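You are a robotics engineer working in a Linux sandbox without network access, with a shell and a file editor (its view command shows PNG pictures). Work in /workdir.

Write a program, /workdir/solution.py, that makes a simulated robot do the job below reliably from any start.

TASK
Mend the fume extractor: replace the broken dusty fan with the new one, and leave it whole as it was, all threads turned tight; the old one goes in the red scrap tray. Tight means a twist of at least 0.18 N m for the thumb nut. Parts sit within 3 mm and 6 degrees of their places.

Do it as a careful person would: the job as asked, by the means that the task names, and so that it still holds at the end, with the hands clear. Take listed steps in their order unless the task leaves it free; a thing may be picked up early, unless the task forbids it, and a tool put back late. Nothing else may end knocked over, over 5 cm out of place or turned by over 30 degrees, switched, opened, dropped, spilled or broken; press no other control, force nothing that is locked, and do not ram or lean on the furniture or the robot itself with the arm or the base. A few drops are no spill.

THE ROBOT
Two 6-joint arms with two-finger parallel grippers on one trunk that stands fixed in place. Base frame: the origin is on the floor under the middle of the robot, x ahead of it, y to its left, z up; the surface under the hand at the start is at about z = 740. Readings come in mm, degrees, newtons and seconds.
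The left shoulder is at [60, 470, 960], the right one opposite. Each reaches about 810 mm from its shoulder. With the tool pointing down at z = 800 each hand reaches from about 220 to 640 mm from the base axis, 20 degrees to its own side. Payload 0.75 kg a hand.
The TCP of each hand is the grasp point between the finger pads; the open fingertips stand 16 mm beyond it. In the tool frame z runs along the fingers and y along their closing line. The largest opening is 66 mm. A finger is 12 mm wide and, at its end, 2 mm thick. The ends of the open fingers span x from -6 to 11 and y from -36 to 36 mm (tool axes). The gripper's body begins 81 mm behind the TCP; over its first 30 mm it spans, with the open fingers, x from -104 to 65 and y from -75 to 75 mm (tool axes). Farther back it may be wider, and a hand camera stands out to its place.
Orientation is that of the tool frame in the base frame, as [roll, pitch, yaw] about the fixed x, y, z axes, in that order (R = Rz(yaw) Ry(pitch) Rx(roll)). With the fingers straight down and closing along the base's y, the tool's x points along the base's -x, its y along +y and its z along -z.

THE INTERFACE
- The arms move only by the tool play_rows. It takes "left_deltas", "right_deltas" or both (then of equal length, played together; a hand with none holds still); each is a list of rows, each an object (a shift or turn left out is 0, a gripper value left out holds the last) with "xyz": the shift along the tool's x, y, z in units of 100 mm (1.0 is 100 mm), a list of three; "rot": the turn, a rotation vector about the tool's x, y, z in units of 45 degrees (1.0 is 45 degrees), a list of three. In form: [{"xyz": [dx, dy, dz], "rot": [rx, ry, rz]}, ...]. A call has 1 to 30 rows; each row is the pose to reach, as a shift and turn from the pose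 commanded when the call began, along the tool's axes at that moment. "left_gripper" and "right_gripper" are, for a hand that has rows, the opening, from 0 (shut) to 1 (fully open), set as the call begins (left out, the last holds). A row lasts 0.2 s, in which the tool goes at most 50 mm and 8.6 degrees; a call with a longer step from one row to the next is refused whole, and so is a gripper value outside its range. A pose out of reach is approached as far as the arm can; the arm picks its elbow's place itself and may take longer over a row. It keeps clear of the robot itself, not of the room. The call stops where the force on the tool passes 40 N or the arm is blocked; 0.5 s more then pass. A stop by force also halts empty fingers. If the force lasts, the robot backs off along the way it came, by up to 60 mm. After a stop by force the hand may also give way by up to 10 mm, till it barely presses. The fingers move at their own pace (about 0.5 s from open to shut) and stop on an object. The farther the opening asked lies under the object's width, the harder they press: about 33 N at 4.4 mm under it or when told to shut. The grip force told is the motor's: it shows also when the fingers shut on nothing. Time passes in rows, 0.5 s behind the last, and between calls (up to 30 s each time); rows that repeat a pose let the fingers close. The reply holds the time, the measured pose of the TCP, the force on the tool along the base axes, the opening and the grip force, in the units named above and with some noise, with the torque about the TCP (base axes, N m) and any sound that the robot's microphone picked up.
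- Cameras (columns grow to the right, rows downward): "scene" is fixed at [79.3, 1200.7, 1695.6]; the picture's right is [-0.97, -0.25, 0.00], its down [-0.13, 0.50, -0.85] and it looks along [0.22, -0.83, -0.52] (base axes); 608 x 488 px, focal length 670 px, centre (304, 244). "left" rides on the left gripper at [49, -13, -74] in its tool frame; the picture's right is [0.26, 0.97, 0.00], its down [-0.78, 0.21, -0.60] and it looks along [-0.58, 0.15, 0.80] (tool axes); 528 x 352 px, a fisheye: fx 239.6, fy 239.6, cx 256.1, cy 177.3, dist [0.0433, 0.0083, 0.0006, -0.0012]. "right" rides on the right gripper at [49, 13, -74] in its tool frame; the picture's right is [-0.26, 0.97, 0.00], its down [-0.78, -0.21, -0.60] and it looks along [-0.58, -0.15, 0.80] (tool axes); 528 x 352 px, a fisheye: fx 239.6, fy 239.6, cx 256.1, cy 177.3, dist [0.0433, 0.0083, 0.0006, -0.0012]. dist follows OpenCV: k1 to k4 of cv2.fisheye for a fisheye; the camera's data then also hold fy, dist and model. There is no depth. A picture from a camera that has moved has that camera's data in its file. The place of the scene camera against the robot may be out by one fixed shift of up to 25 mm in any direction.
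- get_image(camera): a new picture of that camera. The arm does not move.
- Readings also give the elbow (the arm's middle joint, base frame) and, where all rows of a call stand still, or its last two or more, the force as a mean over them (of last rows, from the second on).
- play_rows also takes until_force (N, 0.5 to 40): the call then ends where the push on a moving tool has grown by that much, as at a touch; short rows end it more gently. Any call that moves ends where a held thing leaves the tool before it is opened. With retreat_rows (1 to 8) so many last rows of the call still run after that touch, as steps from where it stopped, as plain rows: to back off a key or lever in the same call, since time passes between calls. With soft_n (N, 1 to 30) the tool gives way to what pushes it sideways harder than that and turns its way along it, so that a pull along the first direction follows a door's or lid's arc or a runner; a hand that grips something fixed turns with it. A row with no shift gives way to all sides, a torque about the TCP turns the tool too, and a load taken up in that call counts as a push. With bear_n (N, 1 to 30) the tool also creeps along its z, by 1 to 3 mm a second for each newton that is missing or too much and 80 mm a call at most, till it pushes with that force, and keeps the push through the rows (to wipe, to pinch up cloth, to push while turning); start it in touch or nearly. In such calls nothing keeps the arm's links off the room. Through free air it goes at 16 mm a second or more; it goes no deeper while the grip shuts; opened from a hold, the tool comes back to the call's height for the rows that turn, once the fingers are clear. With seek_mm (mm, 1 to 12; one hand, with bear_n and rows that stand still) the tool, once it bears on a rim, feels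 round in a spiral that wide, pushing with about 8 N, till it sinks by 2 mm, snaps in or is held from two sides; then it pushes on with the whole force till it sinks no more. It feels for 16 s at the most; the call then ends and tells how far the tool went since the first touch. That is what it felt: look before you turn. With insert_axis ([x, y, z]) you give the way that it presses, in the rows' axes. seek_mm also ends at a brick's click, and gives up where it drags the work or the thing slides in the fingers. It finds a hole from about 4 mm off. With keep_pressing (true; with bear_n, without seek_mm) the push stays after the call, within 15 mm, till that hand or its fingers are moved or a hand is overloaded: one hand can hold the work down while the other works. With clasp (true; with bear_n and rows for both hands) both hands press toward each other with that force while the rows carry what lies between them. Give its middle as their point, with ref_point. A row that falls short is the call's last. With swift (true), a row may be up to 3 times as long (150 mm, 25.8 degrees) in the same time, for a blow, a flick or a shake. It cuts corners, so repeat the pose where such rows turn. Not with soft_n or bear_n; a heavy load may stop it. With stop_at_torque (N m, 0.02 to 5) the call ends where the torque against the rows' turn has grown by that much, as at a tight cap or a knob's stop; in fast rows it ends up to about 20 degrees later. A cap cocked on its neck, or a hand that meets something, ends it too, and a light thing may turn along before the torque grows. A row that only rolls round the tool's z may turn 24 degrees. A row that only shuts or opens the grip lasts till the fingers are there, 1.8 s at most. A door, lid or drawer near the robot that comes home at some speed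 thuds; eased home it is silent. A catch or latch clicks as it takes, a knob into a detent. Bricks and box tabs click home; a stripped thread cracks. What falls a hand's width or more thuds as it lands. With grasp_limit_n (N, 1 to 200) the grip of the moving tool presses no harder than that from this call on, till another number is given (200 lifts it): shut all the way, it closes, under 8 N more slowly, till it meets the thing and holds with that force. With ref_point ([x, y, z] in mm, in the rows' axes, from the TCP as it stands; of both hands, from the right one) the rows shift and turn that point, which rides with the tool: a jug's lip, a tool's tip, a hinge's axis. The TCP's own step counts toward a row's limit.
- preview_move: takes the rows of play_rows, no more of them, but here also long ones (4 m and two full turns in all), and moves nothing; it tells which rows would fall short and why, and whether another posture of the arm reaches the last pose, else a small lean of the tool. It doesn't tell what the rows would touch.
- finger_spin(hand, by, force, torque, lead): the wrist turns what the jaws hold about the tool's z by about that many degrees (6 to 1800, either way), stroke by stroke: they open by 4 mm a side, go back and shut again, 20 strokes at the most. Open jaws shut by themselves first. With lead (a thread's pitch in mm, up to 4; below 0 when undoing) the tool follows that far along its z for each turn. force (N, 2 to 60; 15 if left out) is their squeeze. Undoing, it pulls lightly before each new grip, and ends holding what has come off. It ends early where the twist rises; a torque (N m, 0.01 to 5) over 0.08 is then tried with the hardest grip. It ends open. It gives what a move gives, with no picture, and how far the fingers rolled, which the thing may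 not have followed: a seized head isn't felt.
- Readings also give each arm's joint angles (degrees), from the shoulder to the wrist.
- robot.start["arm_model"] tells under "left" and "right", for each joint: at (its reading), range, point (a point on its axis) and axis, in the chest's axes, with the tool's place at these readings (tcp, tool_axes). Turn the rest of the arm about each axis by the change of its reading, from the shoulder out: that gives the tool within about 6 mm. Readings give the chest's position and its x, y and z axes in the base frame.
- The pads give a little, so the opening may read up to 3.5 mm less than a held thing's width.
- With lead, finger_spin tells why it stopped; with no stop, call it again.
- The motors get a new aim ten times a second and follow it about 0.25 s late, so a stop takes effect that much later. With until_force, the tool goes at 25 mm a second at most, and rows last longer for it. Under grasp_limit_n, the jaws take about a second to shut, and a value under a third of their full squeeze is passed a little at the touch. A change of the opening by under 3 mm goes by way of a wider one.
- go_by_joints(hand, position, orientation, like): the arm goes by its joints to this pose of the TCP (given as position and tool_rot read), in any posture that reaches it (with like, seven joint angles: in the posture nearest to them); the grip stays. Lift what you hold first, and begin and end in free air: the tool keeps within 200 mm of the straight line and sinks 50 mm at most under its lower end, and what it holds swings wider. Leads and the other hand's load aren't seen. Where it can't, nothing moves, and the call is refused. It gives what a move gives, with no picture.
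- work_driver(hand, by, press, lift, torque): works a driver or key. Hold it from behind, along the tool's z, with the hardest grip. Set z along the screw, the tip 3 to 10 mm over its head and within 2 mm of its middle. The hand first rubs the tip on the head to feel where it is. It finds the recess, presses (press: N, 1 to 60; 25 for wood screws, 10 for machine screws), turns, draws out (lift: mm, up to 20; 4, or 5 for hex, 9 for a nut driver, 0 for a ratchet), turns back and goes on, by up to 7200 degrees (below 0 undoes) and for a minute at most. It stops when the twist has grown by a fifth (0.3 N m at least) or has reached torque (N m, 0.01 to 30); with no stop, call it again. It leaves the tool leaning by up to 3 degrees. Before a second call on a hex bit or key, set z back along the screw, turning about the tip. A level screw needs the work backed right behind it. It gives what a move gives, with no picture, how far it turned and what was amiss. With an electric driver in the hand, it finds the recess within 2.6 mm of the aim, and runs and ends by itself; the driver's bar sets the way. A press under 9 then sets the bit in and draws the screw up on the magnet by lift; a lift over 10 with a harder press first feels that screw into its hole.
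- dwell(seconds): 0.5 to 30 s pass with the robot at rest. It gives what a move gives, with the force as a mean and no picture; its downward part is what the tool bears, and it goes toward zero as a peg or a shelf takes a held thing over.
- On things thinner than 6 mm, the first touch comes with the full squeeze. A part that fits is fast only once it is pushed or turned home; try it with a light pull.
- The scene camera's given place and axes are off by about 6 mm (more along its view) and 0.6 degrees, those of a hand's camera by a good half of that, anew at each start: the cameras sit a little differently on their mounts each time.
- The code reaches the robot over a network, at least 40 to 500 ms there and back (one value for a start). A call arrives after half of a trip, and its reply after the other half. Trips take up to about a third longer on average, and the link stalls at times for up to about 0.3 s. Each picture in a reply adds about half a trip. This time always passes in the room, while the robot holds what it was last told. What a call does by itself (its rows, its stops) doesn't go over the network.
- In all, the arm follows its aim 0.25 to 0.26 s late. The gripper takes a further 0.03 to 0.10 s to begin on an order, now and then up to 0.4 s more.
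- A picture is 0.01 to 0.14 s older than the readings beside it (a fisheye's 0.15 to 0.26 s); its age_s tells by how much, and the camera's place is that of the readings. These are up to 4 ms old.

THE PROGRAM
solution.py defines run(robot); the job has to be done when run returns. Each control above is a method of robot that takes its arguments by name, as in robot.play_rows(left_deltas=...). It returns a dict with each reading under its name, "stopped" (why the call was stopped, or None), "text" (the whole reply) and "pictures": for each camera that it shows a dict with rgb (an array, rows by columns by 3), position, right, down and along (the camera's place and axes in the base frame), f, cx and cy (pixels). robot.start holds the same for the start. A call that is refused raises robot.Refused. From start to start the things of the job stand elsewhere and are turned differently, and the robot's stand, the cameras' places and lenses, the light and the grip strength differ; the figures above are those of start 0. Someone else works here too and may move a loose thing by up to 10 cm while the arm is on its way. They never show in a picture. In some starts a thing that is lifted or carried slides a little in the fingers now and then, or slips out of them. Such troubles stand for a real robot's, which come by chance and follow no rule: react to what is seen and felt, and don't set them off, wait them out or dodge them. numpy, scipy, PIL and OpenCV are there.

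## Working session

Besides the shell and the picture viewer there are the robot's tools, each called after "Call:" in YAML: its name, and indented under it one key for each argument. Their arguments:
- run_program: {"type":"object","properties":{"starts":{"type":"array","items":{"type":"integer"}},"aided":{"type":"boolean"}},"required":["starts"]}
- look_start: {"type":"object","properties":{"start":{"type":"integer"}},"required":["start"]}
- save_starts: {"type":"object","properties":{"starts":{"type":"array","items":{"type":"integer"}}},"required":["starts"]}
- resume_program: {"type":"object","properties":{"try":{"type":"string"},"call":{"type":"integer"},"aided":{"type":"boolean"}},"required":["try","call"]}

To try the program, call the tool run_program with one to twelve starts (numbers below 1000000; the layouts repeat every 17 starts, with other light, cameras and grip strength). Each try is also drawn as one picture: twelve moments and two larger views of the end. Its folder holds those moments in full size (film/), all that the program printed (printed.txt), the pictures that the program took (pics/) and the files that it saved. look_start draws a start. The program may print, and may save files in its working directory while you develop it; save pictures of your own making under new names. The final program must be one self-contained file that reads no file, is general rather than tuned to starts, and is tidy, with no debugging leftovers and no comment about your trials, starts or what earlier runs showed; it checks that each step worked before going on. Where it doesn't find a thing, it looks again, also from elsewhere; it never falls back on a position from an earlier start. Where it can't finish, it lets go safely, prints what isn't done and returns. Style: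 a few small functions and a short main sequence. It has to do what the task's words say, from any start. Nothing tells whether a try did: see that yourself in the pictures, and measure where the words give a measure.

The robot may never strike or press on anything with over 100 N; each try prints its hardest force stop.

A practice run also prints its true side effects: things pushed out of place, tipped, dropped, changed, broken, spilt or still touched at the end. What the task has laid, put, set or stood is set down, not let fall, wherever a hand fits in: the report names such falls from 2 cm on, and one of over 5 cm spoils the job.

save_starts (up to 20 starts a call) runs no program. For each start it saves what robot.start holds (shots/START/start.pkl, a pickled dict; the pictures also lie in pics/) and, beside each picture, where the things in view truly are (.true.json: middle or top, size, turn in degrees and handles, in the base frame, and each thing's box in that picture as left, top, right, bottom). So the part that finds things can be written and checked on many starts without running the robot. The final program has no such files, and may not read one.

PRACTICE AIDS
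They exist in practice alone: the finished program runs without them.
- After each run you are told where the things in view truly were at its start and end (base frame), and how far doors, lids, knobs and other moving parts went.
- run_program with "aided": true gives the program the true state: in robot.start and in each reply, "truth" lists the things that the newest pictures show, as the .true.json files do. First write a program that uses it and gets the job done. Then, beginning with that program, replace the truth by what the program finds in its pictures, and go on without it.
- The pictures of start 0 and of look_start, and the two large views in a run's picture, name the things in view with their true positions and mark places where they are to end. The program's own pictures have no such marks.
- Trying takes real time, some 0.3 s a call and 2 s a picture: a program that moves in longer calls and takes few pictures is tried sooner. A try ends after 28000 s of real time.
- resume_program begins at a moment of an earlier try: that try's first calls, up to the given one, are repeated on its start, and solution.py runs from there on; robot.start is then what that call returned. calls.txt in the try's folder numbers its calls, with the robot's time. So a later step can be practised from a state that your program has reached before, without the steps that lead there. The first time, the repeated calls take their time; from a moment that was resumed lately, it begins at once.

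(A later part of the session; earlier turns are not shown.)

```bash
cd /workdir; head -c 22000 src/e_job.py
```

```text
@dataclass(eq=False)
class Thing:
    name: str
    shape: Shape
    seat: np.ndarray = None     # its place in the extractor
    fitted: bool = False        # whether it is there
    pose: np.ndarray = None     # where it was last seen
    lost: bool = False          # whether it has fallen or been missed since
    origin: np.ndarray = None   # where it was last picked up
    grasp: np.ndarray = None    # the tool's pose in its frame, while it is held
    undone: float = 0.0         # of a nut: how many turns it is from tight


class Bench:
    """The arms and what is known of the things on the table."""

    def __init__(self, robot):
        self.right, self.left = Arm(robot, "right"), Arm(robot, "left")
        self.table, self.failures = TABLE, (Trouble, ValueError, robot.Refused)
        self.housing, self.tray = Thing("extractor", SHUT_HOUSING), Thing("scrap tray", TRAY)
        self.grille, self.filter = Thing("grille", GRILLE, flat(), True), Thing("filter", FILTER, FILTER_SEAT, True)
        self.old_fan, self.new_fan = Thing("old fan", FAN, FAN_SEAT, True), Thing("new fan", NEW_FAN, FAN_SEAT)
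        self.drawn = np.zeros(3)    # how far the extractor has been slid from its place
        self.nuts = [Thing("thumb nut", NUT, stud, True) for stud in STUDS]


# Getting about

def mirrored(arm, x, y, z):
    """An upright pose of the right hand, kept off the wall, or its like for the left one."""
    return flat(x, max(y, arm.wall + 110) if arm.hand == "right" else -y, z) @ DOWN


def safe_pose(bench, T, thing=None):
    """The tool's pose, raised till the fingers and what they hold pass over the extractor."""
    lowest = T[2, 3] - (thing.shape.hold + thing.shape.depth if thing else 18)
    return up(T, max(0, bench.table + SHUT_HOUSING.depth + STUD_HEIGHT + 22 - lowest))


def travel(bench, arm, T, within=3):
    """Goes up, across and down to the pose."""
    if apart(arm.pose, T) > 25 or abs(arm.roll_for(T) - arm.roll_for(arm.pose)) > 30:
        for stop in (safe_pose(bench, arm.pose, arm.load), safe_pose(bench, T, arm.load)):
            arm.go(stop, 4, 10 if apart(stop, arm.pose) < 5 else 30)
    arm.go(T, within, 12)


def viewpoint(arm, place, height, swing=0):
    """An upright pose over the place, or as near to that as the arm gets."""
    T = flat(*place[:3, 3] + [0, 0, height], arm.bearing(place))
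    shifts = sorted(product(range(-100, 500, 10), range(0, 100, 20)), key=lambda s: np.hypot(s[0] - 10, 2 * s[1]))
    poses = (flat(y=off_wall) @ T @ flat(-back, yaw=swing) @ DOWN for back, off_wall in shifts)
    return next((pose for pose in poses if arm.reaches(pose)), mirrored(arm, *LOOKOUTS[0]))


def stow(bench, arm):
    arm.go(safe_pose(bench, arm.pose), 5, 10)
    arm.jump(mirrored(arm, 280, -450, 1050))


# Seeing

LOOKOUTS = [(270, -260, 1050), (440, -240, 1050), (440, -470, 1050), (260, -500, 1050), (350, -660, 1050),
            (360, -70, 1050), (240, -20, 1050)]


def look_from(bench, arm, T):
    travel(bench, arm, safe_pose(bench, T), 6)
    return arm.look()


def twins(bench, thing):
    """The poses of the other things that look like this one."""
    return [bench.housing.pose @ other.seat if other.fitted else other.pose
            for other in (bench.old_fan, bench.new_fan, *bench.nuts)
            if other is not thing and other.shape.size == thing.shape.size]


def sightings(bench, view, thing, places, swing=180, spread=np.inf):
    """The poses at which the view shows the thing, the clearest first, around the places (pose, radius)."""
    spread = np.minimum(spread, thing.shape.spread)
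    matches = [match for place in places for match in view.matches(thing.shape, *place, swing, spread)]
    note("  see", thing.name, *[f"{T[:3, 3]} {yaw_of(T):.0f} {tilt_of(T):.0f} {q:.2f};" for T, q in sorted(matches, key=lambda m: -m[1])[:2]])  # DEV
    return [pose for pose, quality in sorted(matches, key=lambda match: -match[1])
            if quality > .45 and pose[2, 3] > bench.table + thing.shape.depth - 25
            and all(norm((pose - twin)[:3, 3]) > 20 for twin in twins(bench, thing))]


def adopt(thing, poses):
    """Takes the first of the poses for the thing's. Tells whether there was one."""
    if poses:
        thing.pose = level(poses[0]) if tilt_of(poses[0]) < 4 else poses[0]
    return bool(poses)


def sight(bench, arm, thing, radius=15):
    """Looks for the thing near its last place, from where the hand is. Tells whether it was there."""
    view = arm.look()
    if arm.load:
        (w, h), depth = np.array(arm.load.shape.size) / 2, arm.load.shape.depth
        view.hide(carry(arm.pose @ inv(arm.load.grasp), list(product((-w, w), (-h, h), (0, -depth)))))
    return adopt(thing, sightings(bench, view, thing, [(thing.pose, radius)], radius * .8, (8, 8, 3, 2, 2, 5)))


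def confirm(bench, arm, thing, pose):
    """Checks a find from close by, once a second high view has shown that it is no picture on the leaflet."""
    height = LOOKOUTS[0][2] - pose[2, 3]
    aside = max((viewpoint(arm, flat(y=y) @ pose, height) for y in (-70, 70)), key=lambda T: apart(T, arm.pose))
    if not any(apart(T, pose) < 25 for T in sightings(bench, look_from(bench, arm, aside), thing, [(pose, 25)])):
        return False
    return adopt(thing, sightings(bench, look_from(bench, arm, viewpoint(arm, pose, 110)), thing, [(pose, 50)]))


def search(bench, arm, thing):
    """Looks for the thing around its last place and then over the whole table."""
    last, housing = thing.pose, bench.housing.pose
    lookouts, aloft = [mirrored(arm, *place) for place in LOOKOUTS], []
    yaw = 0 if last is None else yaw_of(last)
    if last is not None:
        lookouts.sort(key=lambda T: apart(T, last))
        lookouts.insert(0, viewpoint(arm, flat(*last[:2, 3], bench.table), 250))
        if thing.seat is not None and apart(last, housing) < 200:
            aloft = [(flat(*housing[:2, 3], z, yaw), 80)
                     for z in ((housing @ thing.seat)[2, 3], housing[2, 3] + thing.shape.depth)]
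    for lookout in lookouts:
        below = flat(*(lookout @ flat(-70))[:2, 3], bench.table + thing.shape.depth, yaw)
        poses = sightings(bench, look_from(bench, arm, lookout), thing, [(below, 330), *aloft])
        if poses and confirm(bench, arm, thing, poses[0]):
            return
    raise Trouble(f"the {thing.name} was not found")


def tip_over(bench, arm, thing):
    """Finds the filter where it has come to stand on its edge, and pushes it over onto its back."""
    rim = Thing(thing.name, FILTER_ON_EDGE, pose=thing.pose)
    search(bench, arm, rim)
    for side in (90, -90):
        front = level(rim.pose) @ flat(yaw=side) @ flat(FILTER.depth / 2)
        view = look_from(bench, arm, viewpoint(arm, front @ flat(80), 60))
        faces = [front @ flat(z=-rim.shape.depth / 2) @ pitch(90) @ flat(yaw=yaw) for yaw in (0, 90)]
        note("  face", side, *[view.fit(FILTER, face, (4, 4, 4, 2, 2, 2))[1] for face in faces])  # DEV
        if max(view.fit(FILTER, face, (4, 4, 4, 2, 2, 2))[1] for face in faces) > .45:
            arm.grip(0)
            travel(bench, arm, viewpoint(arm, front @ flat(45), 0))
            arm.move(viewpoint(arm, front @ flat(-45), 0), 5, False)
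            return free_hand(bench, arm)
    raise Trouble(f"the {thing.name} was not found")


def recover(bench, arm, thing):
    """Finds a thing that has fallen or been moved, and makes it lie so that it can be taken."""
    if thing in bench.nuts:
        return set_upright(bench, arm, thing)
    try:
        search(bench, arm, thing)
    except Trouble:
        if thing is not bench.filter:
            raise
        tip_over(bench, arm, thing)
        search(bench, arm, thing)


def locate(bench, arm, thing):
    """Measures the thing's pose from just above it, after a search if it isn't where it was."""
    if thing.fitted:
        locate(bench, arm, bench.housing)
        thing.pose = bench.housing.pose @ up(thing.seat, thing.undone * THREAD_PITCH)
        return
    for _ in range(3):
        if thing.lost:
            recover(bench, arm, thing)
        travel(bench, arm, safe_pose(bench, viewpoint(arm, thing.pose, 60)))
        thing.lost = not sight(bench, arm, thing)
        if not thing.lost:
            return
    raise Trouble(f"the {thing.name} was not seen clearly")


def calibrate(bench, arm, thing):
    """Finds the joints' offsets from several views of one level thing."""
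    height, seen = thing.pose[2, 3], []

    def misfit(x):
        errors = [inv(flat(*x[6:])) @ arm.chain(q + x[:6])[0] @ in_tool for q, in_tool in seen]
        drift = (arm.chain(seen[0][0] + x[:6])[0] - arm.chain(seen[0][0])[0])[:3, 3]
        return np.r_[.1 * x[:6], .3 * (x[8] - height), .2 * drift,
                     np.ravel([np.r_[2 * E[:3, 3], 5 * np.degrees(rotvec(E[:3, :3]))] for E in errors])]

    for back, aside, rise, swing in ((20, 0, 130, 0), (50, -35, 85, -35), (0, 35, 85, 35),
                                     (10, 0, 65, 80), (0, 0, 65, -80)):
        place = flat(*thing.pose[:2, 3], height, arm.bearing(thing.pose)) @ flat(-back, aside)
        view = look_from(bench, arm, viewpoint(arm, place, rise, swing))
        for pose in sightings(bench, view, thing, [(level(thing.pose), 50)], 15)[:1]:
            seen.append((arm.q, inv(arm.pose) @ pose))
            guess = np.r_[arm.offsets, pose[:3, 3], yaw_of(pose)]
            result = least_squares(misfit, guess, loss="soft_l1", f_scale=2, max_nfev=15)
            arm.offsets, thing.pose = result.x[:6], flat(*result.x[6:])
            note("calibrate", result.x, result.cost, abs(result.fun[10:]).max())  # DEV
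    if len(seen) < 4 or abs(result.fun[10:]).max() > 8:
        raise Trouble(f"the {thing.name} did not stay in view")


def scan_room(bench, arm, lookouts):
    room = room_map([look_from(bench, arm, mirrored(arm, *place)) for place in lookouts], bench.table)
    for nut in bench.nuts:
        if nut.pose is not None:
            room = np.minimum(room, distances(nut.pose) - 35)
    return room * (GRID[..., 1] > arm.wall)


def best_place(bench, thing, room, cost):
    """The cheapest place with room for the thing and for the hand."""
    need = max(thing.shape.radius, 45)
    cramped = 4 * np.maximum(0, need + 30 - room) + 40 * np.maximum(0, need - room)
    cost = np.where(room > .8 * need, cost + cramped, np.inf)
    if cost.min() == np.inf:
        raise Trouble(f"there is no room for the {thing.name}")
    return flat(*peak(-cost), bench.table + thing.shape.depth)


def parking_place(bench, arm, thing):
    """A place on the arm's own side for the thing, that leaves room for the larger parts still to come."""
    room, out, off = scan_room(bench, arm, LOOKOUTS[:5]), distances(arm.shoulder), distances(bench.housing.pose)
    fine = (out > 215) & (out < 520) & (off > 195) & (GRID[..., 1] > arm.wall + 115)
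    ahead = np.roll(room, -15, axis=0)      # The gripper's body stands out to the front.
    cost = off + .5 * out + 3 * np.maximum(0, GRID[..., 1] + 220) + 4 * np.maximum(0, 70 - ahead)
    cost[~fine] = np.inf
    for part in (bench.grille, bench.filter):
        if part.fitted and part.shape.radius > thing.shape.radius:
            room = np.minimum(room, distances(best_place(bench, part, room, cost)) - part.shape.radius - 15)
    return best_place(bench, thing, room, cost)


# Handling

def hold_pose(shape, yaw, lean=0):
    return flat(0, 0, shape.hold - 10, yaw) @ pitch(-lean) @ flat(z=10) @ DOWN


def hits_housing(bench, T, part):
    """Whether the hand would meet the extractor or its studs at this pose, when it holds a part there."""
    T = inv(bench.housing.pose) @ T
    if apart(part, bench.housing.pose) < 75:
        x, _, z = carry(inv(T), [(*stud[:2, 3], STUD_HEIGHT) for stud in STUDS]).T
        return np.any((abs(x) < 26) & (z < -15) | (z < -58))
    x, y, z = carry(T, HAND).T
    return np.any((abs(x) < 78) & (abs(y) < 68) & (z < 4 + STUD_HEIGHT * (abs(y) < 40)))


def feasible(bench, arm, thing, place, grasp, stretch):
    T = place @ grasp
    return (tilt_of(T) < 41 and all(arm.reaches(pose, stretch) for pose in (T, safe_pose(bench, T, thing)))
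            and not hits_housing(bench, T, place))


def plan(bench, arm, thing, goals):
    """The least leaning grasp that serves to take the thing and to put it at one of the goals, and that goal."""
    def cost(place, grasp):
        return arm.roll_for(place @ grasp) ** 2 if feasible(bench, arm, thing, place, grasp, stretch) else np.inf

    for stretch, lean in product((597, 606), range(0, 41, 8)):
        grasps = [hold_pose(thing.shape, *way) for way in product(range(0, 360, thing.shape.grip_step), {lean, -lean})]
        options = [(start + cost(goal, G), G, goal)
                   for G in grasps if (start := cost(thing.pose, G)) < np.inf for goal in goals]
        total, grasp, goal = min(options, key=lambda option: option[0], default=(np.inf, None, None))
        if total < np.inf:
            note("plan", thing.name, stretch, lean, "roll", arm.roll_for(thing.pose @ grasp), arm.roll_for(goal @ grasp), goal)  # DEV
            return grasp, goal
    raise Trouble(f"the {thing.name} is out of reach")


def close_on(arm, thing, T):
    """Goes down to the pose and shuts the fingers, and checks that the thing is between them."""
    arm.go(T, 1.2, 7)
    note("  grip at", (arm.pose - T)[:3, 3], arm.command - arm.q)  # DEV
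    if arm.miss(T) > 3:
        raise Trouble(f"the hand did not get to the {thing.name}")
    arm.grip(0)
    if abs(arm.opening - thing.shape.handle) > 3.5:
        thing.lost = not thing.fitted
        raise Trouble(f"the fingers missed the {thing.name}")
    grasp = inv(thing.pose) @ arm.pose
    thing.grasp = grasp @ flat(y=inv(grasp)[1, 3])      # The fingers centre what they hold.


def lift(bench, arm, thing):
    """Raises the grasped thing, and checks that it came free."""
    start, arm.load, thing.origin, thing.fitted = arm.pose, thing, thing.pose, False
    arm.move(safe_pose(bench, up(start, 10), thing), 6)
    if arm.stopped or arm.push < -9.5:
        arm.move(start, 6, False)
        let_go(arm)
        thing.fitted = thing.seat is not None and norm((thing.pose - bench.housing.pose @ thing.seat)[:3, 3]) < 12
        raise Trouble(f"the {thing.name} is stuck")


def take(bench, arm, thing, goals):
    """Picks the thing up. Returns the goal that it was grasped for."""
    arm.grip(thing.shape.handle + 16)
    for _ in range(4):
        expected, (grasp, goal) = thing.pose, plan(bench, arm, thing, goals)
        travel(bench, arm, up(thing.pose @ grasp, 35))
        if not sight(bench, arm, thing):
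            break
        if apart(thing.pose, expected) < 12:
            close_on(arm, thing, thing.pose @ grasp)
            lift(bench, arm, thing)
            return goal
    raise Trouble(f"the {thing.name} is not where it was")


def feel_load(arm):
    """Measures how the held thing sits in the fingers now."""
    thing, view, best = arm.load, arm.look(), (None, 0)
    shape, pads = HELD_NUT if thing.shape is NUT else thing.shape, thing.grasp @ flat(z=10)
    for shift, angle in product((0, 4, 8), (0, -8, 8, -18, 18)):
        guess = arm.pose @ flat(z=10 + shift) @ pitch(angle) @ inv(pads)
        best = max(best, view.fit(shape, guess, (4, 1, 2, 1, 4, 4), pivot=pads), key=lambda match: match[1])
        if best[1] > .6:
            break
    if best[1] > .35:
        thing.grasp = inv(best[0]) @ arm.pose
    thing.pose = arm.pose @ inv(thing.grasp)
    note("  held", inv(DOWN) @ inv(thing.grasp), best[1])  # DEV


def check_grasp(bench, arm, seat):
    thing = arm.load
    if tilt_of(seat @ thing.grasp) > 12 and not feasible(bench, arm, thing, seat, thing.grasp, 612):
        raise Trouble(f"the {thing.name} has turned in the fingers")


def lower(bench, arm, seat, entry=4, slack=6):
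    """Lowers the load onto its seat, which it meets from entry mm above on. It may rest up to slack mm high."""
    thing = arm.load
    for attempt in range(8):
        aim = seat @ flat(yaw=137 * attempt) @ flat(min(2, .5 * attempt)) @ flat(yaw=-137 * attempt)
        travel(bench, arm, up(aim, entry + 12) @ thing.grasp)
        feel_load(arm)
        check_grasp(bench, arm, seat)
        arm.go(up(aim, entry + 4) @ thing.grasp, slack / 3, 8)
        for height in np.linspace(entry, -3, int(entry / 8) + 2)[1:]:
            arm.move(up(aim, height) @ thing.grasp, 3, False)
            if arm.stopped or (inv(seat) @ arm.pose @ inv(thing.grasp))[2, 3] > max(height, 0) + 4:
                break
        feel_load(arm)
        error = inv(seat) @ thing.pose
        note("lowered", thing.name, error)  # DEV
        if error[2, 3] < slack and tilt_of(error) < 4 + slack:
            return
        arm.move(up(arm.pose, entry + 12 - error[2, 3]), 5)
        check_grasp(bench, arm, seat)
    raise Trouble(f"the {thing.name} did not go into its place")


def let_go(arm):
    arm.grip(arm.load.shape.handle + 16)
    arm.move(up(arm.pose, 35), 8)


def recheck(bench, arm, base):
    """On the way with a load, looks past it at the base that it is meant for. Tells whether two looks show it moved."""
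    first, height = base.pose, safe_pose(bench, up(arm.pose, -300), arm.load)[2, 3]
    x, y = (first - arm.pose)[:2, 3]
    heading = np.degrees(np.arctan2(y, x)) if np.hypot(x, y) > 100 else arm.bearing(first)
    for rise in (10, 60, 110):
        known = base.pose
        spot = flat(*known[:2, 3], height + rise, heading) @ flat(-arm.load.shape.radius - 90)
        poses = [spot @ flat(yaw=side) @ DOWN for side in (90, -90)]
        travel(bench, arm, min(poses, key=lambda T: abs(arm.roll_for(T))), 6)
        if (sight(bench, arm, base) or sight(bench, arm, base, 120)) and apart(base.pose, known) < 14:
            if apart(base.pose, first) > 14:
                return True
            break
    base.pose = first
    return False


def park(bench, arm, thing, spot):
    """Moves the thing to the spot on the table, and checks it there."""
    lower(bench, arm, take(bench, arm, thing, [spot @ flat(yaw=yaw) for yaw in range(0, 360, 30)]))
    let_go(arm)
    if not sight(bench, arm, thing):
        raise Trouble(f"the {thing.name} is not where it was put")


def put_in(bench, arm, thing, base, seats, entry, slack):
    """Moves the thing to one of the seats in the base, and checks it there."""
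    seat = inv(base.pose) @ take(bench, arm, thing, [base.pose @ seat for seat in seats])
    if recheck(bench, arm, base) and base is bench.housing:
        raise Trouble(f"the {base.name} was moved")
    lower(bench, arm, base.pose @ seat, entry, slack)
    let_go(arm)
    seen = sight(bench, arm, thing)
    error = inv(base.pose @ seat) @ thing.pose
    note("placed", thing.name, error)  # DEV
    if not seen or norm(error[:3, 3]) > 2 * slack or tilt_of(error) > 4 + slack:
        raise Trouble(f"the {thing.name} does not sit in its place")


def set_down(bench, arm):
    """Takes the load back to where it came from, or else lowers it till it touches."""
    thing = arm.load
    with suppress(Trouble):
        feel_load(arm)
        check_grasp(bench, arm, thing.origin)
        return lower(bench, arm, thing.origin, thing.shape.entry)
    if arm.load:
        arm.reset()
        arm.move(up(arm.pose, bench.table - arm.pose[2, 3]), 5, False, until_force=12)
        thing.pose, thing.lost = arm.pose @ inv(thing.grasp), True


def free_hand(bench, arm):
    """Sets down what the hand holds, and draws back."""
    if thing := arm.load:
        set_down(bench, arm)
    arm.grip(thing.shape.handle + 16 if thing else max(arm.opening, FAN.handle + 16))
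    arm.go(safe_pose(bench, arm.pose), 5, 10)


def slide(bench, arm, shift):
    """Slides the shut extractor over the table by the grille's knob."""
    housing = bench.housing
    goal = flat(*shift) @ housing.pose
    for _ in range(4):
        if apart(housing.pose, goal) < 8:
            return
        start, grasp = housing.pose, plan(bench, arm, housing, [goal])[0]
        arm.grip(GRILLE.handle + 16)
        travel(bench, arm, up(start @ grasp, 25))
        if sight(bench, arm, housing):
            close_on(arm, housing, housing.pose @ grasp)
            arm.move(up(goal, 2) @ housing.grasp, 5, False)
            arm.sink()
            housing.pose = level(arm.pose @ inv(housing.grasp))
            bench.drawn += (housing.pose - start)[:3, 3] * [1, 1, 0]
            free_hand(bench, arm)
        locate(bench, arm, housing)
    raise Trouble("the extractor does not slide")


def draw_near(bench, arm):
    """Slides the extractor toward the arm if an upright hand cannot get well to both of its nuts."""
    def stretch(T):
        return max(apart(T @ stud, arm.shoulder) for stud in STUDS)

    def crowding(T):
        return sum(max(0, GRILLE.radius + other.shape.radius - apart(T, other.pose))
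                   for other in (bench.tray, bench.new_fan, *bench.nuts) if other.pose is not None and not other.fitted)

    locate(bench, arm, bench.housing)
    pose = bench.housing.pose
    if stretch(pose) > 570:
        shifts = [flat(x, y) for x, y in product(range(-200, 50, 5), repeat=2) if stretch(flat(x, y) @ pose) < 545]
        if not shifts:
            raise Trouble("the extractor is out of reach")
        slide(bench, arm, min(shifts, key=lambda S: norm(S[:2, 3]) + 3 * crowding(S @ pose))[:3, 3])


def put_back(bench, arm):
    locate(bench, arm, bench.housing)
    slide(bench, arm, -bench.drawn)


# A loose thumb nut

def on_extractor(bench, places):
    x, y = np.moveaxis((places - bench.housing.pose[:2, 3]) @ bench.housing.pose[:2, :2], -1, 0)
    return (abs(x) < 74) & (abs(y) < 62)


def brass_map(bench, views, nut):
    """How clearly two of the views show brass at each place of the table or the grille, but for the other nut."""
    maps = [[view.brass(floor + 8) for view in views] for floor in (bench.table, bench.housing.pose[2, 3])]
    low, high = np.sort(maps, axis=1)[:, -2]
    return np.where(on_e
```

```bash
cd /workdir; tail -c +22001 src/e_job.py; cat src/z_dev.py; cat dev/mk.sh dev/final.sh; ls dev
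```

```text
xtractor(bench, GRID), high, low) * (distances(*twins(bench, nut)) > 18)


def best_rest(views, place, floors):
    """The way of lying, the pose and the score with which a nut near the place fits the views best."""
    guesses = [(shape, flat(*place, floor + shape.depth, yaw)) for shape in NUT_RESTS for floor in floors
               for yaw in range(0, 360, 10 if shape.tilt % 180 else 360)]
    scores = np.array([[view.likeness(*guess) for view in views] for guess in guesses])
    weights = np.maximum(scores.max((0, 2, 3)) - .8, 1e-3)     # A view may be hidden or dazzled.
    scores = np.average(scores, 1, weights)
    k, i, j = np.unravel_index(scores.argmax(), scores.shape)
    note("  lies", weights, *[f"{r.tilt}: {max(s.max() for s, g in zip(scores, guesses) if g[0] is r):.3f};" for r in NUT_RESTS], flat(i - 10, j - 10) @ guesses[k][1])  # DEV
    shape, pose = guesses[k][0], flat(i - 10, j - 10) @ guesses[k][1]
    if not shape.tilt % 180:
        top = up(pose, NUT.depth - shape.depth)
        shape = NUT_RESTS[-1] if np.median([view.unevenness(top) for view in views]) > .055 else NUT
        note("  uneven", np.array([view.unevenness(top) for view in views]))  # DEV
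        pose = up(top, shape.depth - NUT.depth)
    return shape, pose, scores.max()


def examine(bench, arm, nut, place):
    """Looks at the place from three sides. Tells whether the nut is there, and notes how it lies."""
    arm.grip(66)
    for _ in range(2):
        T = flat(*place, bench.table, arm.bearing(flat(*place)))
        views = [look_from(bench, arm, viewpoint(arm, T @ flat(yaw=swing) @ flat(-60), 0, swing))
                 for swing in (-110, 0, 110)]
        brass = brass_map(bench, views, nut) * (distances(T) < 150)
        note("examine", T, brass.max(), peak(brass))  # DEV
        if brass.max() < 10:
            return False
        place = GRID[(distances(flat(*peak(brass))) < 20) & (brass > brass.max() / 2)].mean(0)
        if apart(T, flat(*place)) < 30:
            top = bench.housing.pose[2, 3]
            floors = [top, top + THREAD_TURNS * THREAD_PITCH] if on_extractor(bench, place) else [bench.table]
            shape, pose, score = best_rest(views, place, floors)
            truths("nut")  # DEV
            if score > .8:
                nut.shape, nut.pose = shape, pose
                return True
    return False


def find_nut(bench, arm, nut):
    """Looks for the nut near its last place and then over the whole table."""
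    if examine(bench, arm, nut, nut.pose[:2, 3]):
        return
    locate(bench, arm, bench.housing)
    views = [look_from(bench, arm, mirrored(arm, *place)) for place in LOOKOUTS]
    by_bare_table = cv2.dilate(room_map(views, bench.table), np.ones((25, 25))) > 0
    brass = brass_map(bench, views, nut) * (by_bare_table | on_extractor(bench, GRID))
    for _ in range(3):
        if brass.max() > 10 and examine(bench, arm, nut, peak(brass)):
            return
        brass *= distances(flat(*peak(brass))) > 40
    raise Trouble("a thumb nut was not found")


def find_bay(bench, arm):
    """A place on the table that faces a side to which the hand can lean far over."""
    def clearance(bay):
        below_hand = carry(bay, [(0, 0, 0), (55, 0, 0), (110, 0, 0)])[:, :2]
        return min(map_coordinates(room, (below_hand - GRID[0, 0]).T / 4, order=0) + [15, 0, 0])

    room, out = scan_room(bench, arm, LOOKOUTS[:5]), distances(arm.shoulder)
    places = GRID[((room > 35) & (out > 260) & (out < 500))][::7]
    bays = [flat(*place, bench.table, arm.bearing(flat(*place)) + side)
            for place in places for side in (-90, -65, -40, 40, 65, 90)]
    for bay in sorted(bays, key=clearance, reverse=True):
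        if all(arm.reaches(up(bay, height) @ hold_pose(NUT, yaw, lean))
               for height in (15, 120) for yaw, lean in ((0, -40), (180, 40), (0, 0))):
            note("bay", bay, clearance(bay))  # DEV
            return bay
    raise Trouble("there is no room to stand a thumb nut up")


def set_upright(bench, arm, nut):
    """Finds the nut and stands it up: the hand takes it leaning one way and sets it down leaning the other."""
    find_nut(bench, arm, nut)
    bay = find_bay(bench, arm) if nut.shape.tilt else None
    for _ in range(8):
        if not nut.shape.tilt:
            return
        if nut.shape.tilt == 180:
            nut.pose = flat(*nut.pose[:3, 3], yaw_of(bay))
        ready = apart(nut.pose, bay) < 25 and abs(wrap(yaw_of(nut.pose) - yaw_of(bay))) < 15
        goal = bay @ flat(yaw=180) @ tipped(-min(80, nut.shape.tilt)) if ready else bay
        goal = up(goal, bench.table - carry(goal, np.vstack(nut.shape.bodies))[:, 2].min())
        note("upright", nut.shape.tilt, ready, bay)  # DEV
        take(bench, arm, nut, [goal])
        travel(bench, arm, up(goal, 10) @ nut.grasp, 2)
        arm.move(up(goal, -1) @ nut.grasp, 3, False)
        tell(arm, "  set")  # DEV
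        nut.pose = goal
        let_go(arm)
        find_nut(bench, arm, nut)
    raise Trouble("a thumb nut does not stand upright")


# The threads

SWEEP = 158     # the wrist's roll to either side


def nut_grasp(bench, arm, nut, roll):
    """The tool's pose on a nut that sits on its stud, with the wrist at this roll."""
    height = (bench.housing.pose @ nut.seat)[2, 3] + THREAD_PITCH * np.clip(nut.undone, 0, THREAD_TURNS)
    return flat(*nut.pose[:2, 3], height) @ hold_pose(NUT, arm.bearing(nut.pose) - roll)


def reach_nut(bench, arm, nut):
    draw_near(bench, arm)
    nut.pose = bench.housing.pose @ up(nut.seat, THREAD_PITCH * max(0, nut.undone))
    arm.grip(NUT.handle + 16)
    travel(bench, arm, up(nut_grasp(bench, arm, nut, 0), 10))


def stroke(bench, arm, nut, start, angle, **options):
    """Takes the nut anew, with the wrist's roll at start, and turns it by the angle."""
    arm.grip(NUT.handle + 16)
    arm.go(up(nut_grasp(bench, arm, nut, arm.roll_for(arm.pose)), 10), 3, 8)
    arm.spin(start - arm.roll_for(arm.pose))
    if not sight(bench, arm, nut, 8):
        raise Trouble("a thumb nut is not where it was")
    close_on(arm, nut, nut_grasp(bench, arm, nut, start))
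    if angle > 0:
        arm.sink()
    arm.spin(angle, **options)
    nut.undone -= (arm.roll_for(arm.pose) - start) / 360
    note("stroke", nut.undone, arm.twist, arm.stopped, arm.pose[:3, 3], arm.command - arm.q)  # DEV


def nut_height(bench, nut):
    return (nut.pose - bench.housing.pose @ nut.seat)[2, 3]


def unscrew(bench, arm, nut):
    """Turns the nut till it has risen off its thread."""
    reach_nut(bench, arm, nut)
    while nut.undone < THREAD_TURNS + 1 or nut_height(bench, nut) < 2.2:
        if nut.undone > 2 * THREAD_TURNS:
            raise Trouble("a thumb nut does not come off")
        stroke(bench, arm, nut, SWEEP, -2 * SWEEP)
    nut.undone = THREAD_TURNS
    free_hand(bench, arm)


def firm_up(bench, arm, nut):
    """Turns the nut on in small steps. Tells whether it stood the twist, beyond the wrist's own friction."""
    arm.grip(NUT.handle + 16)
    arm.spin(6, 3)
    friction, twists = max(arm.twist, 0), [0, 0]
    stroke(bench, arm, nut, -25, 2)
    for _ in range(12):
        arm.spin(4, 2)
        twists.append(arm.twist - friction)
        note("firm", friction, np.array(twists))  # DEV
        if min(twists[-2:]) > .33 or min(twists[-3:]) > .22:
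            return True
    return False


def tighten(bench, arm, nut):
    """Turns the nut down till it sits on the grille and stands the twist."""
    reach_nut(bench, arm, nut)
    for _ in range(2 * THREAD_TURNS):
        stroke(bench, arm, nut, -SWEEP, 2 * SWEEP, rate=23 if nut.undone > 1.4 else 12, stop_at_torque=.25)
        if arm.stopped and firm_up(bench, arm, nut):
            note("tight", nut.undone, nut_height(bench, nut))  # DEV
            if nut_height(bench, nut) < 4 and nut.undone < 1.5:
                nut.undone = 0
                return free_hand(bench, arm)
            stroke(bench, arm, nut, SWEEP, -2 * SWEEP)
    raise Trouble("a thumb nut does not come tight")


# The job

def survey(bench, arm):
    stow(bench, bench.left)
    arm.jump(mirrored(arm, *LOOKOUTS[0]))
    arm.wall = arm.look().table_end()
    note("wall", arm.wall)  # DEV
    search(bench, arm, bench.housing)
    bench.housing.pose[2, 3] = TABLE + SHUT_HOUSING.depth
    calibrate(bench, arm, bench.housing)
    bench.table = bench.housing.pose[2, 3] - SHUT_HOUSING.depth
    search(bench, arm, bench.new_fan)
    search(bench, arm, bench.tray)


def set_aside(bench, arm, thing):
    """Lays a part on a free place of the table."""
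    locate(bench, arm, thing)
    park(bench, arm, thing, parking_place(bench, arm, thing))
    if thing is bench.grille:
        bench.housing.shape = OPEN_HOUSING


def take_off(bench, arm, nut):
    if nut.fitted:
        unscrew(bench, arm, nut)
    set_aside(bench, arm, nut)


def scrap(bench, arm, fan):
    """Brings the fan to the tray, by way of the table if neither hand reaches both the extractor and the tray."""
    tray, left = bench.tray, bench.left

    def stretch(arm):
        return max(apart(thing.pose, arm.shoulder) for thing in (fan, tray))

    stow(bench, left)
    locate(bench, arm, fan)
    if min(stretch(arm), stretch(left)) > (640 if apart(fan.pose, bench.housing.pose) < 75 else 690):
        out = distances(arm.shoulder)
        onward = np.minimum(*(np.maximum(distances(a.shoulder), apart(tray.pose, a.shoulder)) for a in (arm, left)))
        cost = np.where((out > 215) & (out < 630), 3 * np.maximum(out + 30, onward), np.inf)
        note("relay")  # DEV
        park(bench, arm, fan, best_place(bench, fan, scan_room(bench, arm, LOOKOUTS[:2] + LOOKOUTS[5:]), cost))
    if stretch(arm) > max(610, stretch(left) + 20):
        stow(bench, arm)
        arm = left
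        calibrate(bench, arm, fan)
    search(bench, arm, tray)
    put_in(bench, arm, fan, tray, [flat(z=-1, yaw=yaw) for yaw in range(0, 360, 90)], 4, 6)
    stow(bench, left)


def fit(bench, arm, thing):
    """Puts a part into its place in the extractor."""
    locate(bench, arm, thing)
    if thing is bench.grille and apart(thing.pose, bench.housing.pose) < 130:
        set_aside(bench, arm, thing)    # It would hide the extractor.
    if thing in bench.nuts:
        draw_near(bench, arm)
    else:
        locate(bench, arm, bench.housing)
    seats = [thing.seat @ flat(0, 0, thing.undone * THREAD_PITCH, yaw) for yaw in range(0, 360, thing.shape.seat_step)]
    try:
        plan(bench, arm, thing, [bench.housing.pose @ seat for seat in seats])
    except Trouble:
        set_aside(bench, arm, thing)    # No one grasp serves both where it lies and at its seat.
    put_in(bench, arm, thing, bench.housing, seats, thing.shape.entry, 2.2)
    thing.fitted = True
    if thing is bench.grille:
        bench.housing.shape = SHUT_HOUSING


def persist(bench, step, *things):
    """Runs a step; after trouble, frees the hands and runs it anew."""
    for attempt in range(6):
        try:
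            for arm in (bench.right, bench.left) if attempt else ():
                arm.reset()
                free_hand(bench, arm)
            return step(bench, bench.right, *things)
        except bench.failures as trouble:
            note("TROUBLE", trouble)  # DEV
            last = trouble
    raise last


def give_up(bench):
    """Lowers what a hand still holds till it touches, and lets go."""
    for arm in bench.left, bench.right:
        with suppress(*bench.failures):
            free_hand(bench, arm)


def run(robot):
    bench = Bench(robot)
    steps = [("find the parts", survey),
             *[("take off a thumb nut", take_off, nut) for nut in bench.nuts],
             *[(f"take off the {part.name}", set_aside, part) for part in (bench.grille, bench.filter)],
             ("put the old fan in the tray", scrap, bench.old_fan),
             *[(f"fit the {part.name}", fit, part) for part in (bench.new_fan, bench.filter, bench.grille)],
             *[(f"{step.__name__} a thumb nut", step, nut) for nut in bench.nuts for step in (fit, tighten)],
             ("leave the extractor in its place", put_back),
             ("draw the hand back", stow)]
    for done, (name, *step) in enumerate(steps):
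        note("STEP", name)  # DEV
        try:
            persist(bench, *step)
        except bench.failures as trouble:
            give_up(bench)
            print(f"Could not {name}: {trouble}. Not done: {'; '.join(todo for todo, *_ in steps[done:])}.")
            return
    print("The extractor is mended.")

import pickle, os, json, traceback, time
np.set_printoptions(precision=2,suppress=True,linewidth=200)
LAGS=[];TXT=[];PICS=[];CALLS=[];COUNT=[0]
def ps(T): return f'{T[:3,3]} yaw {yaw_of(T):.1f} tilt {tilt_of(T):.1f}'
def note(*a): TXT.append(f'[{COUNT[0]}] '+' '.join(ps(x) if isinstance(x,np.ndarray) and x.shape==(4,4) else f'{x:.2f}' if isinstance(x,float) else str(x) for x in a))
def keep(arm,view): PICS.append(dict(call=COUNT[0],pic=dict(view.picture,T=view.pose),pose=arm.pose,q=arm.q,width=arm.opening,hand=arm.hand))
def tell(arm,tag):
    r,h=arm.reply,arm.hand
    note(tag,'t',r['time_s'],arm.pose[:3,3],'F',r.get(h+'_mean force',r[h+'_force']),'M',r[h+'_wrist_torque'],'w',arm.opening,'lag',arm.command-arm.q)
def truths(*names):
    for t in CALLS[-1][1].get('truth',[]):
        if any(n in t['name'] for n in names): note('   T',t['name'],t.get('centre'),t['yaw'],t.get('tilt'),t.get('foot_top_z'))
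class Tap:
    def __init__(s,robot):
        s.robot,s.Refused,s.start,s.replay=robot,robot.Refused,robot.start,[]
        if RESUME:
            if RESUME[0]: s.start,calls=pickle.load(open(f'/workdir/runs/{RESUME[0]}/calls.pkl','rb'));s.replay=calls[:RESUME[1]]
            else: COUNT[0]=RESUME[1]
    def __getattr__(s,name):
        def call(**kw):
            if s.replay:
                n,r=s.replay.pop(0);assert n==name,(n,name,COUNT)
            else: r=getattr(s.robot,name)(**kw)
            CALLS.append((name,r));COUNT[0]+=1
            extra=[l for l in r['text'].split('\n') if l and not l.startswith(('left_','right_','chest','time_s','taken','stops so far','right joints','left joints'))]
            if extra: note('  >>',name,extra)
            return r
        return call
_run=globals().get('run')
def run(robot):
    tap=Tap(robot)
    try: (globals().get('trial') or _run)(tap)
    finally:
        note('cpu',time.process_time())
        open('log.txt','w').write('\n'.join(TXT)+'\n');pickle.dump((tap.start,CALLS),open('calls.pkl','wb'));pickle.dump(PICS,open('log.pkl','wb'));pickle.dump(LAGS,open('lags.pkl','wb'))
#!/bin/bash
# mk.sh trialfile|- [try call]
cd /workdir/src; R=None; [ -n "$3" ] && R="('$2',$3)"
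(cat [a-y]_*.py; echo "RESUME=$R"; cat z_dev.py; [ "$1" != - ] && cat ../dev/$1) > ../solution.py; python3 -m py_compile ../solution.py
#!/bin/bash
cd /workdir/src; cat [a-y]_*.py | grep -v '# DEV$' > ${1:-../solution.py}; python3 -m py_compile ${1:-../solution.py}
calls.py
clear.py
dd.pkl
final.sh
fing.pkl
fits.pkl
geo.py
h1.py
h2.py
h3.py
h4.py
h5.py
h6.py
l1.py
lay.py
lib0.py
lib1.py
m1.py
m10.py
m11.py
m12.py
m13.py
m14.py
m15.py
m16.py
m2.py
m3.py
m4.py
m5.py
m6.py
m7.py
m8.py
m9.py
main1.py
main2.py
main3.py
mk.sh
mkstate.py
mount.py
moved.py
n1.py
n2.py
n3.py
n4.py
n5.py
n6.py
n7.py
off.pkl
off2.pkl
p1.py
pics.py
r1.py
slips.py
slips2.py
state0.pkl
sum.sh
t1.py
t2.py
t20.py
t21.py
t22.py
t23.py
t3.py
t4.py
t5.py
v1.py
v2.py
v3.py
v4.py
v5.py
v6.py
w1.py
w2.py
```

```bash
cd /workdir; cat dev/t23.py; ls runs | tail -15; grep -v '>>' runs/040_start76/log.txt | tail -90 | cut -c1-220
```

```text
_search=search
def old_search(bench, arm, thing):
    last, housing = thing.pose, bench.housing.pose
    lookouts, aloft = [mirrored(arm, *place) for place in LOOKOUTS], []
    yaw = 0 if last is None else yaw_of(last)
    if last is not None:
        lookouts.sort(key=lambda T: apart(T, last))
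        lookouts.insert(0, viewpoint(arm, flat(*last[:2, 3], bench.table), 250))
        if thing.seat is not None and apart(last, housing) < 200:
            aloft = [(flat(*housing[:2, 3], z, yaw), 80)
                     for z in ((housing @ thing.seat)[2, 3], housing[2, 3] + thing.shape.depth)]
    for lookout in lookouts:
        below = flat(*(lookout @ flat(-70))[:2, 3], bench.table + thing.shape.depth, yaw)
        for pose in sightings(bench, look_from(bench, arm, lookout), thing, [(below, 330), *aloft])[:1]:
            if adopt(thing, sightings(bench, look_from(bench, arm, viewpoint(arm, pose, 110)), thing, [(pose, 50)])):
                return
    raise Trouble(f"the {thing.name} was not found")
def search(bench,arm,thing): return (old_search if arm.robot.replay else _search)(bench,arm,thing)
038_start76
038_start85
038_start86
038_start87
038_start88
038_start89
038_start90
038_start91
038_start92
038_start93
038_start94
039_start74
039_start88
039_start94
040_start76
[292]   held [ -0.19  -0.11 -20.76] yaw -120.1 tilt 0.5 0.95
[296]   held [ -0.27  -0.15 -20.68] yaw -120.3 tilt 0.7 0.96
[296] lowered grille [-0.69  0.42 -0.21] yaw 0.0 tilt 0.1
[300]   see grille [ 304.26 -471.14  742.73] -120 0 0.98; [ 304.26 -471.14  742.73] -120 0 0.98;
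[300] STEP take off the filter
[304]   see extractor [ 325.93 -239.26  820.71] -68 0 0.98; [ 325.93 -239.26  820.71] -68 0 0.98;
[320] plan filter 597 0 roll -71.01 -10.27 [ 468.   -544.    749.46] yaw 180.0 tilt 0.0
[324]   see filter [ 326.43 -239.65  802.12] -68 0 0.90; [ 326.43 -239.65  802.12] -68 0 0.90;
[326]   grip at [-0.66  0.78 -1.51] [-0.26 -1.78  0.18 -0.17  0.25  0.3 ]
[332]   held [ -1.53   0.25 -16.7 ] yaw 179.9 tilt 1.0 0.86
[336]   held [ -1.52   0.26 -16.71] yaw 179.9 tilt 1.4 0.86
[336] lowered filter [-1.12  0.25  0.1 ] yaw -0.2 tilt 0.5
[340]   see filter [ 467.92 -549.44  749.45] 180 0 0.92; [ 458.77 -549.42  749.63] 180 1 0.62;
[340] STEP put the old fan in the tray
[345]   see extractor [ 325.84 -239.28  820.7 ] -68 1 0.90; [ 325.84 -239.28  820.7 ] -68 1 0.90;
[348]   see scrap tray [305.19 -35.59 768.96] -91 0 0.92; [305.   -48.18 768.96] -91 0 0.56;
[351]   see scrap tray [305.31 -35.51 768.96] -91 0 0.88; [305.31 -35.51 768.96] -91 0 0.88;
[352] plan old fan 597 0 roll -25.99 16.41 [305.31 -35.51 767.96] yaw -90.9 tilt 0.0
[356]   see old fan [ 326.35 -239.82  777.71] -68 0 0.90; [ 326.35 -239.82  777.7 ] -68 0 0.89;
[357]   grip at [0.85 0.39 1.27] [ 0.07  0.05  0.15 -0.32 -0.01  0.5 ]
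[362]   see scrap tray [306.17 -33.63 768.96] -91 0 0.87; [306.17 -33.63 768.96] -91 0 0.87;
[367]   held [ -0.42  -0.1  -18.64] yaw -135.4 tilt 0.4 0.76
[371]   held [ -0.35  -0.07 -18.74] yaw -135.4 tilt 0.5 0.77
[371] lowered old fan [ 0.19  0.23 -0.32] yaw 0.1 tilt 0.2
[375]   see old fan [305.89 -35.54 767.96] -91 0 0.77; [305.89 -35.54 767.96] -91 0 0.77;
[375] placed old fan [ 0.02  0.58 -0.01] yaw 0.1 tilt 0.0
[376] STEP fit the new fan
[380]   see new fan [ 479.42 -376.61  764.45] 34 1 0.81; [ 479.42 -376.61  764.45] 34 1 0.81;
[383]   see extractor [ 325.91 -239.28  820.9 ] -68 0 0.90; [ 325.91 -239.28  820.9 ] -68 0 0.90;
[383] plan new fan 597 0 roll 23.29 -25.99 [ 325.91 -239.28  777.9 ] yaw 111.9 tilt 0.0
[384] plan new fan 597 0 roll 23.29 -25.99 [ 325.91 -239.28  777.9 ] yaw 111.9 tilt 0.0
[388]   see new fan [ 479.24 -376.39  764.65] 34 0 0.63; [ 478.99 -376.18  765.08] 34 0 0.60;
[390]   grip at [-0.48  0.88 -0.57] [-0.23 -1.96  0.02 -0.4   0.2   0.4 ]
[395]   see extractor [ 326.68 -238.26  820.1 ] -68 0 0.97; [ 326.68 -238.26  820.1 ] -68 0 0.97;
[399]   held [  1.48  -0.33 -18.36] yaw 45.0 tilt 0.2 0.70
[406]   held [  1.45  -0.32 -18.33] yaw 45.0 tilt 0.2 0.77
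[406] lowered new fan [ 0.03 -0.9  -0.44] yaw -0.2 tilt 0.1
[410]   see new fan [ 326.63 -238.79  776.92] 112 0 0.79; [ 326.63 -238.79  776.92] 112 0 0.79;
[410] placed new fan [ 0.19 -0.85 -0.98] yaw -0.2 tilt 0.0
[410] STEP fit the filter
[414]   see filter [ 467.78 -548.95  749.77] 180 0 0.97; [ 467.78 -548.95  749.77] 180 0 0.97;
[417]   see extractor [ 326.01 -239.53  820.91] -68 0 0.92; [ 326.01 -239.53  820.91] -68 0 0.92;
[417] plan filter 597 0 roll -10.73 -71.05 [ 326.01 -239.53  802.11] yaw -68.1 tilt 0.0
[418] plan filter 597 0 roll -10.73 -71.05 [ 326.01 -239.53  802.11] yaw -68.1 tilt 0.0
[422]   see filter [ 467.82 -549.31  749.46] 180 0 0.89; [ 467.82 -549.31  749.46] 180 0 0.89;
[423]   grip at [0.86 0.01 0.08] [-0.28 -0.17  0.12  0.1   0.04 -0.47]
[427] TROUBLE the filter slipped out of the fingers
[434]   see filter [ 404.87 -577.39  732.49] -176 2 0.39; [ 532.68 -215.79  751.15] 93 5 0.39;
[437]   see filter [ 580.59 -211.33  739.13] 95 6 0.50; [ 574.46 -229.48  753.08] 95 10 0.47;
[440]   see filter [ 582.29 -210.43  724.9 ] 97 14 0.39; [ 581.41 -210.52  727.58] 97 14 0.38;
[443]   see filter [ 313.7  -457.02  700.34] -119 8 0.69; [ 309.92 -477.03  747.84] -122 15 0.68;
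[446]   see filter [ 311.2  -453.42  751.57] 150 1 0.54; [ 299.94 -488.48  752.49] 151 2 0.53;
[449]   see filter [ 300.83 -490.64  748.09] 150 0 0.50; [ 304.94 -451.23  747.55] -120 0 0.46;
[452]   see filter [ 301.34 -490.77  747.85] 150 0 0.47; [ 301.5  -490.87  747.77] 150 1 0.47;
[455]   see extractor [ 326.14 -239.32  820.78] -68 0 0.93; [ 326.14 -239.32  820.78] -68 0 0.93;
[455] plan filter 597 0 roll 24.87 -71.07 [ 326.14 -239.32  801.98] yaw -68.0 tilt 0.0
[456] plan filter 597 0 roll 24.87 -71.07 [ 326.14 -239.32  801.98] yaw -68.0 tilt 0.0
[460]   see filter [ 288.78 -481.03  745.01] 150 5 0.48; [ 301.73 -488.56  744.95] 150 5 0.38;
[460] plan filter 597 0 roll 31.03 -71.07 [ 326.14 -239.32  801.98] yaw -68.0 tilt 0.0
[463]   see filter [ 287.72 -480.84  744.08] 150 5 0.49; [ 287.7  -480.85  743.95] 150 5 0.48;
[465] TROUBLE the right hand was stopped: stopped in row 6 (right hand): the force on the tool passed its limit at 50 N (the readings are from after the stop); the commanded pose is now the measured one
[473]   see filter [ 295.99 -482.16  747.78] 150 1 0.47; [ 302.82 -494.91  743.36] 150 1 0.41;
[476]   see extractor [ 325.97 -239.56  820.82] -68 0 0.91; [ 325.97 -239.56  820.82] -68 0 0.91;
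[476] plan filter 597 0 roll 26.94 -71.00 [ 325.97 -239.56  802.02] yaw -68.1 tilt 0.0
[477] plan filter 597 0 roll 26.94 -71.00 [ 325.97 -239.56  802.02] yaw -68.1 tilt 0.0
[481]   see filter [ 297.52 -480.36  744.99] 150 5 0.47; [ 304.97 -484.71  744.96] 150 4 0.46;
[483] TROUBLE the right hand was stopped: stopped in row 7 (right hand): the force on the tool passed its limit at 65 N (the readings are from after the stop); the commanded pose is now the measured one
[491]   see filter [ 308.89 -481.7   747.42] 149 1 0.47; [ 305.82 -488.71  744.27] 149 1 0.44;
[494]   see extractor [ 325.91 -239.54  820.7 ] -68 0 0.91; [ 325.91 -239.54  820.7 ] -68 0 0.91;
[494] plan filter 597 0 roll 27.88 -71.07 [ 325.91 -239.54  801.9 ] yaw -68.1 tilt 0.0
[495] plan filter 597 0 roll 27.88 -71.07 [ 325.91 -239.54  801.9 ] yaw -68.1 tilt 0.0
[499]   see filter [ 296.29 -471.65  744.87] 149 5 0.51; [ 302.1  -475.1   745.11] 149 5 0.48;
[499] plan filter 597 0 roll 33.92 -71.07 [ 325.91 -239.54  801.9 ] yaw -68.1 tilt 0.0
[502]   see filter [ 295.54 -471.03  743.89] 150 5 0.49; [ 295.54 -471.03  743.97] 150 5 0.48;
[504] TROUBLE the right hand was stopped: stopped in row 7 (right hand): the force on the tool passed its limit at 73 N (the readings are from after the stop); the commanded pose is now the measured one
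[512]   see filter [ 304.16 -472.98  747.71] 149 1 0.50; [ 309.46 -484.93  744.46] 149 1 0.44;
[515]   see extractor [ 325.86 -239.47  820.63] -68 0 0.92; [ 325.86 -239.47  820.63] -68 0 0.92;
[515] plan filter 597 0 roll 30.06 -71.00 [ 325.86 -239.47  801.83] yaw -68.1 tilt 0.0
[516] plan filter 597 0 roll 30.06 -71.00 [ 325.86 -239.47  801.83] yaw -68.1 tilt 0.0
[520]   see filter [ 292.51 -463.15  744.99] 149 5 0.45; [ 305.56 -470.92  745.17] 149 5 0.44;
[520] plan filter 597 0 roll 36.21 -71.00 [ 325.86 -239.47  801.83] yaw -68.1 tilt 0.0
[523]   see filter [ 301.98 -469.04  743.63] 149 5 0.42; [ 292.91 -463.44  743.9 ] 149 5 0.37;
[523] TROUBLE the filter is not where it was
[531]   see filter [ 304.01 -472.99  747.99] 149 1 0.50; [ 290.3  -462.95  748.98] 149 6 0.44;
[534]   see extractor [ 326.09 -239.42  820.86] -68 0 0.92; [ 326.09 -239.42  820.86] -68 0 0.92;
[534] plan filter 597 0 roll 30.02 -71.03 [ 326.09 -239.42  802.06] yaw -68.1 tilt 0.0
[535] plan filter 597 0 roll 30.02 -71.03 [ 326.09 -239.42  802.06] yaw -68.1 tilt 0.0
[539]   see filter [ 299.76 -467.19  745.1 ] 149 5 0.51; [ 294.87 -475.04  743.18] 149 3 0.42;
[541] TROUBLE the right hand was stopped: stopped in row 7 (right hand): the force on the tool passed its limit at 43 N (the readings are from after the stop); the commanded pose is now the measured one
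[544] cpu 39.94
```

```bash
cd /workdir; python3 - <<'E'
import glob,re,collections,numpy as np
q=collections.defaultdict(list)
for f in sorted(glob.glob('runs/038_*/log.txt')+glob.glob('runs/037_*/log.txt')+glob.glob('runs/036_*/log.txt')):
    for l in open(f):
        m=re.match(r'\[(\d+)\]\s+see (.*?) \[(.*?)\] (\S+) (\S+) ([\d.]+);',l)
        if m: q[m[2]].append((float(m[6]),f.split('/')[1],int(m[1])))
for k,v in q.items():
    v.sort(); a=np.array([x[0] for x in v])
    print(k,len(v),np.percentile(a,[0,1,5,10,25,50]).round(2)); print('   ',[x for x in v if .3<x[0]<.7][:30])
E
```

```text
extractor 327 [0.41 0.67 0.88 0.9  0.93 0.96]
    [(0.41, '038_start90', 6), (0.49, '038_start85', 527), (0.58, '038_start92', 6), (0.65, '038_start89', 520)]
new fan 63 [0.   0.28 0.63 0.66 0.7  0.75]
    [(0.45, '038_start87', 31), (0.61, '038_start87', 28), (0.63, '038_start76', 388), (0.64, '038_start87', 433), (0.65, '038_start94', 28), (0.66, '038_start86', 28), (0.66, '038_start93', 28), (0.67, '038_start90', 463), (0.68, '038_start86', 477), (0.69, '038_start86', 485), (0.69, '038_start87', 37), (0.69, '038_start93', 391)]
scrap tray 82 [0.   0.   0.   0.   0.5  0.88]
    [(0.43, '038_start86', 38), (0.5, '038_start87', 40), (0.52, '038_start90', 37)]
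thumb nut 494 [0.   0.76 0.83 0.86 0.9  0.93]
    []
grille 57 [0.92 0.92 0.93 0.94 0.96 0.98]
    []
filter 69 [0.3  0.37 0.52 0.54 0.89 0.92]
    [(0.4, '038_start76', 434), (0.5, '038_start76', 437), (0.52, '038_start76', 449), (0.53, '038_start76', 493), (0.54, '038_start76', 446), (0.54, '038_start76', 464), (0.54, '038_start76', 478), (0.54, '038_start76', 508)]
old fan 57 [0.65 0.68 0.72 0.77 0.8  0.86]
    [(0.65, '038_start89', 407)]
```

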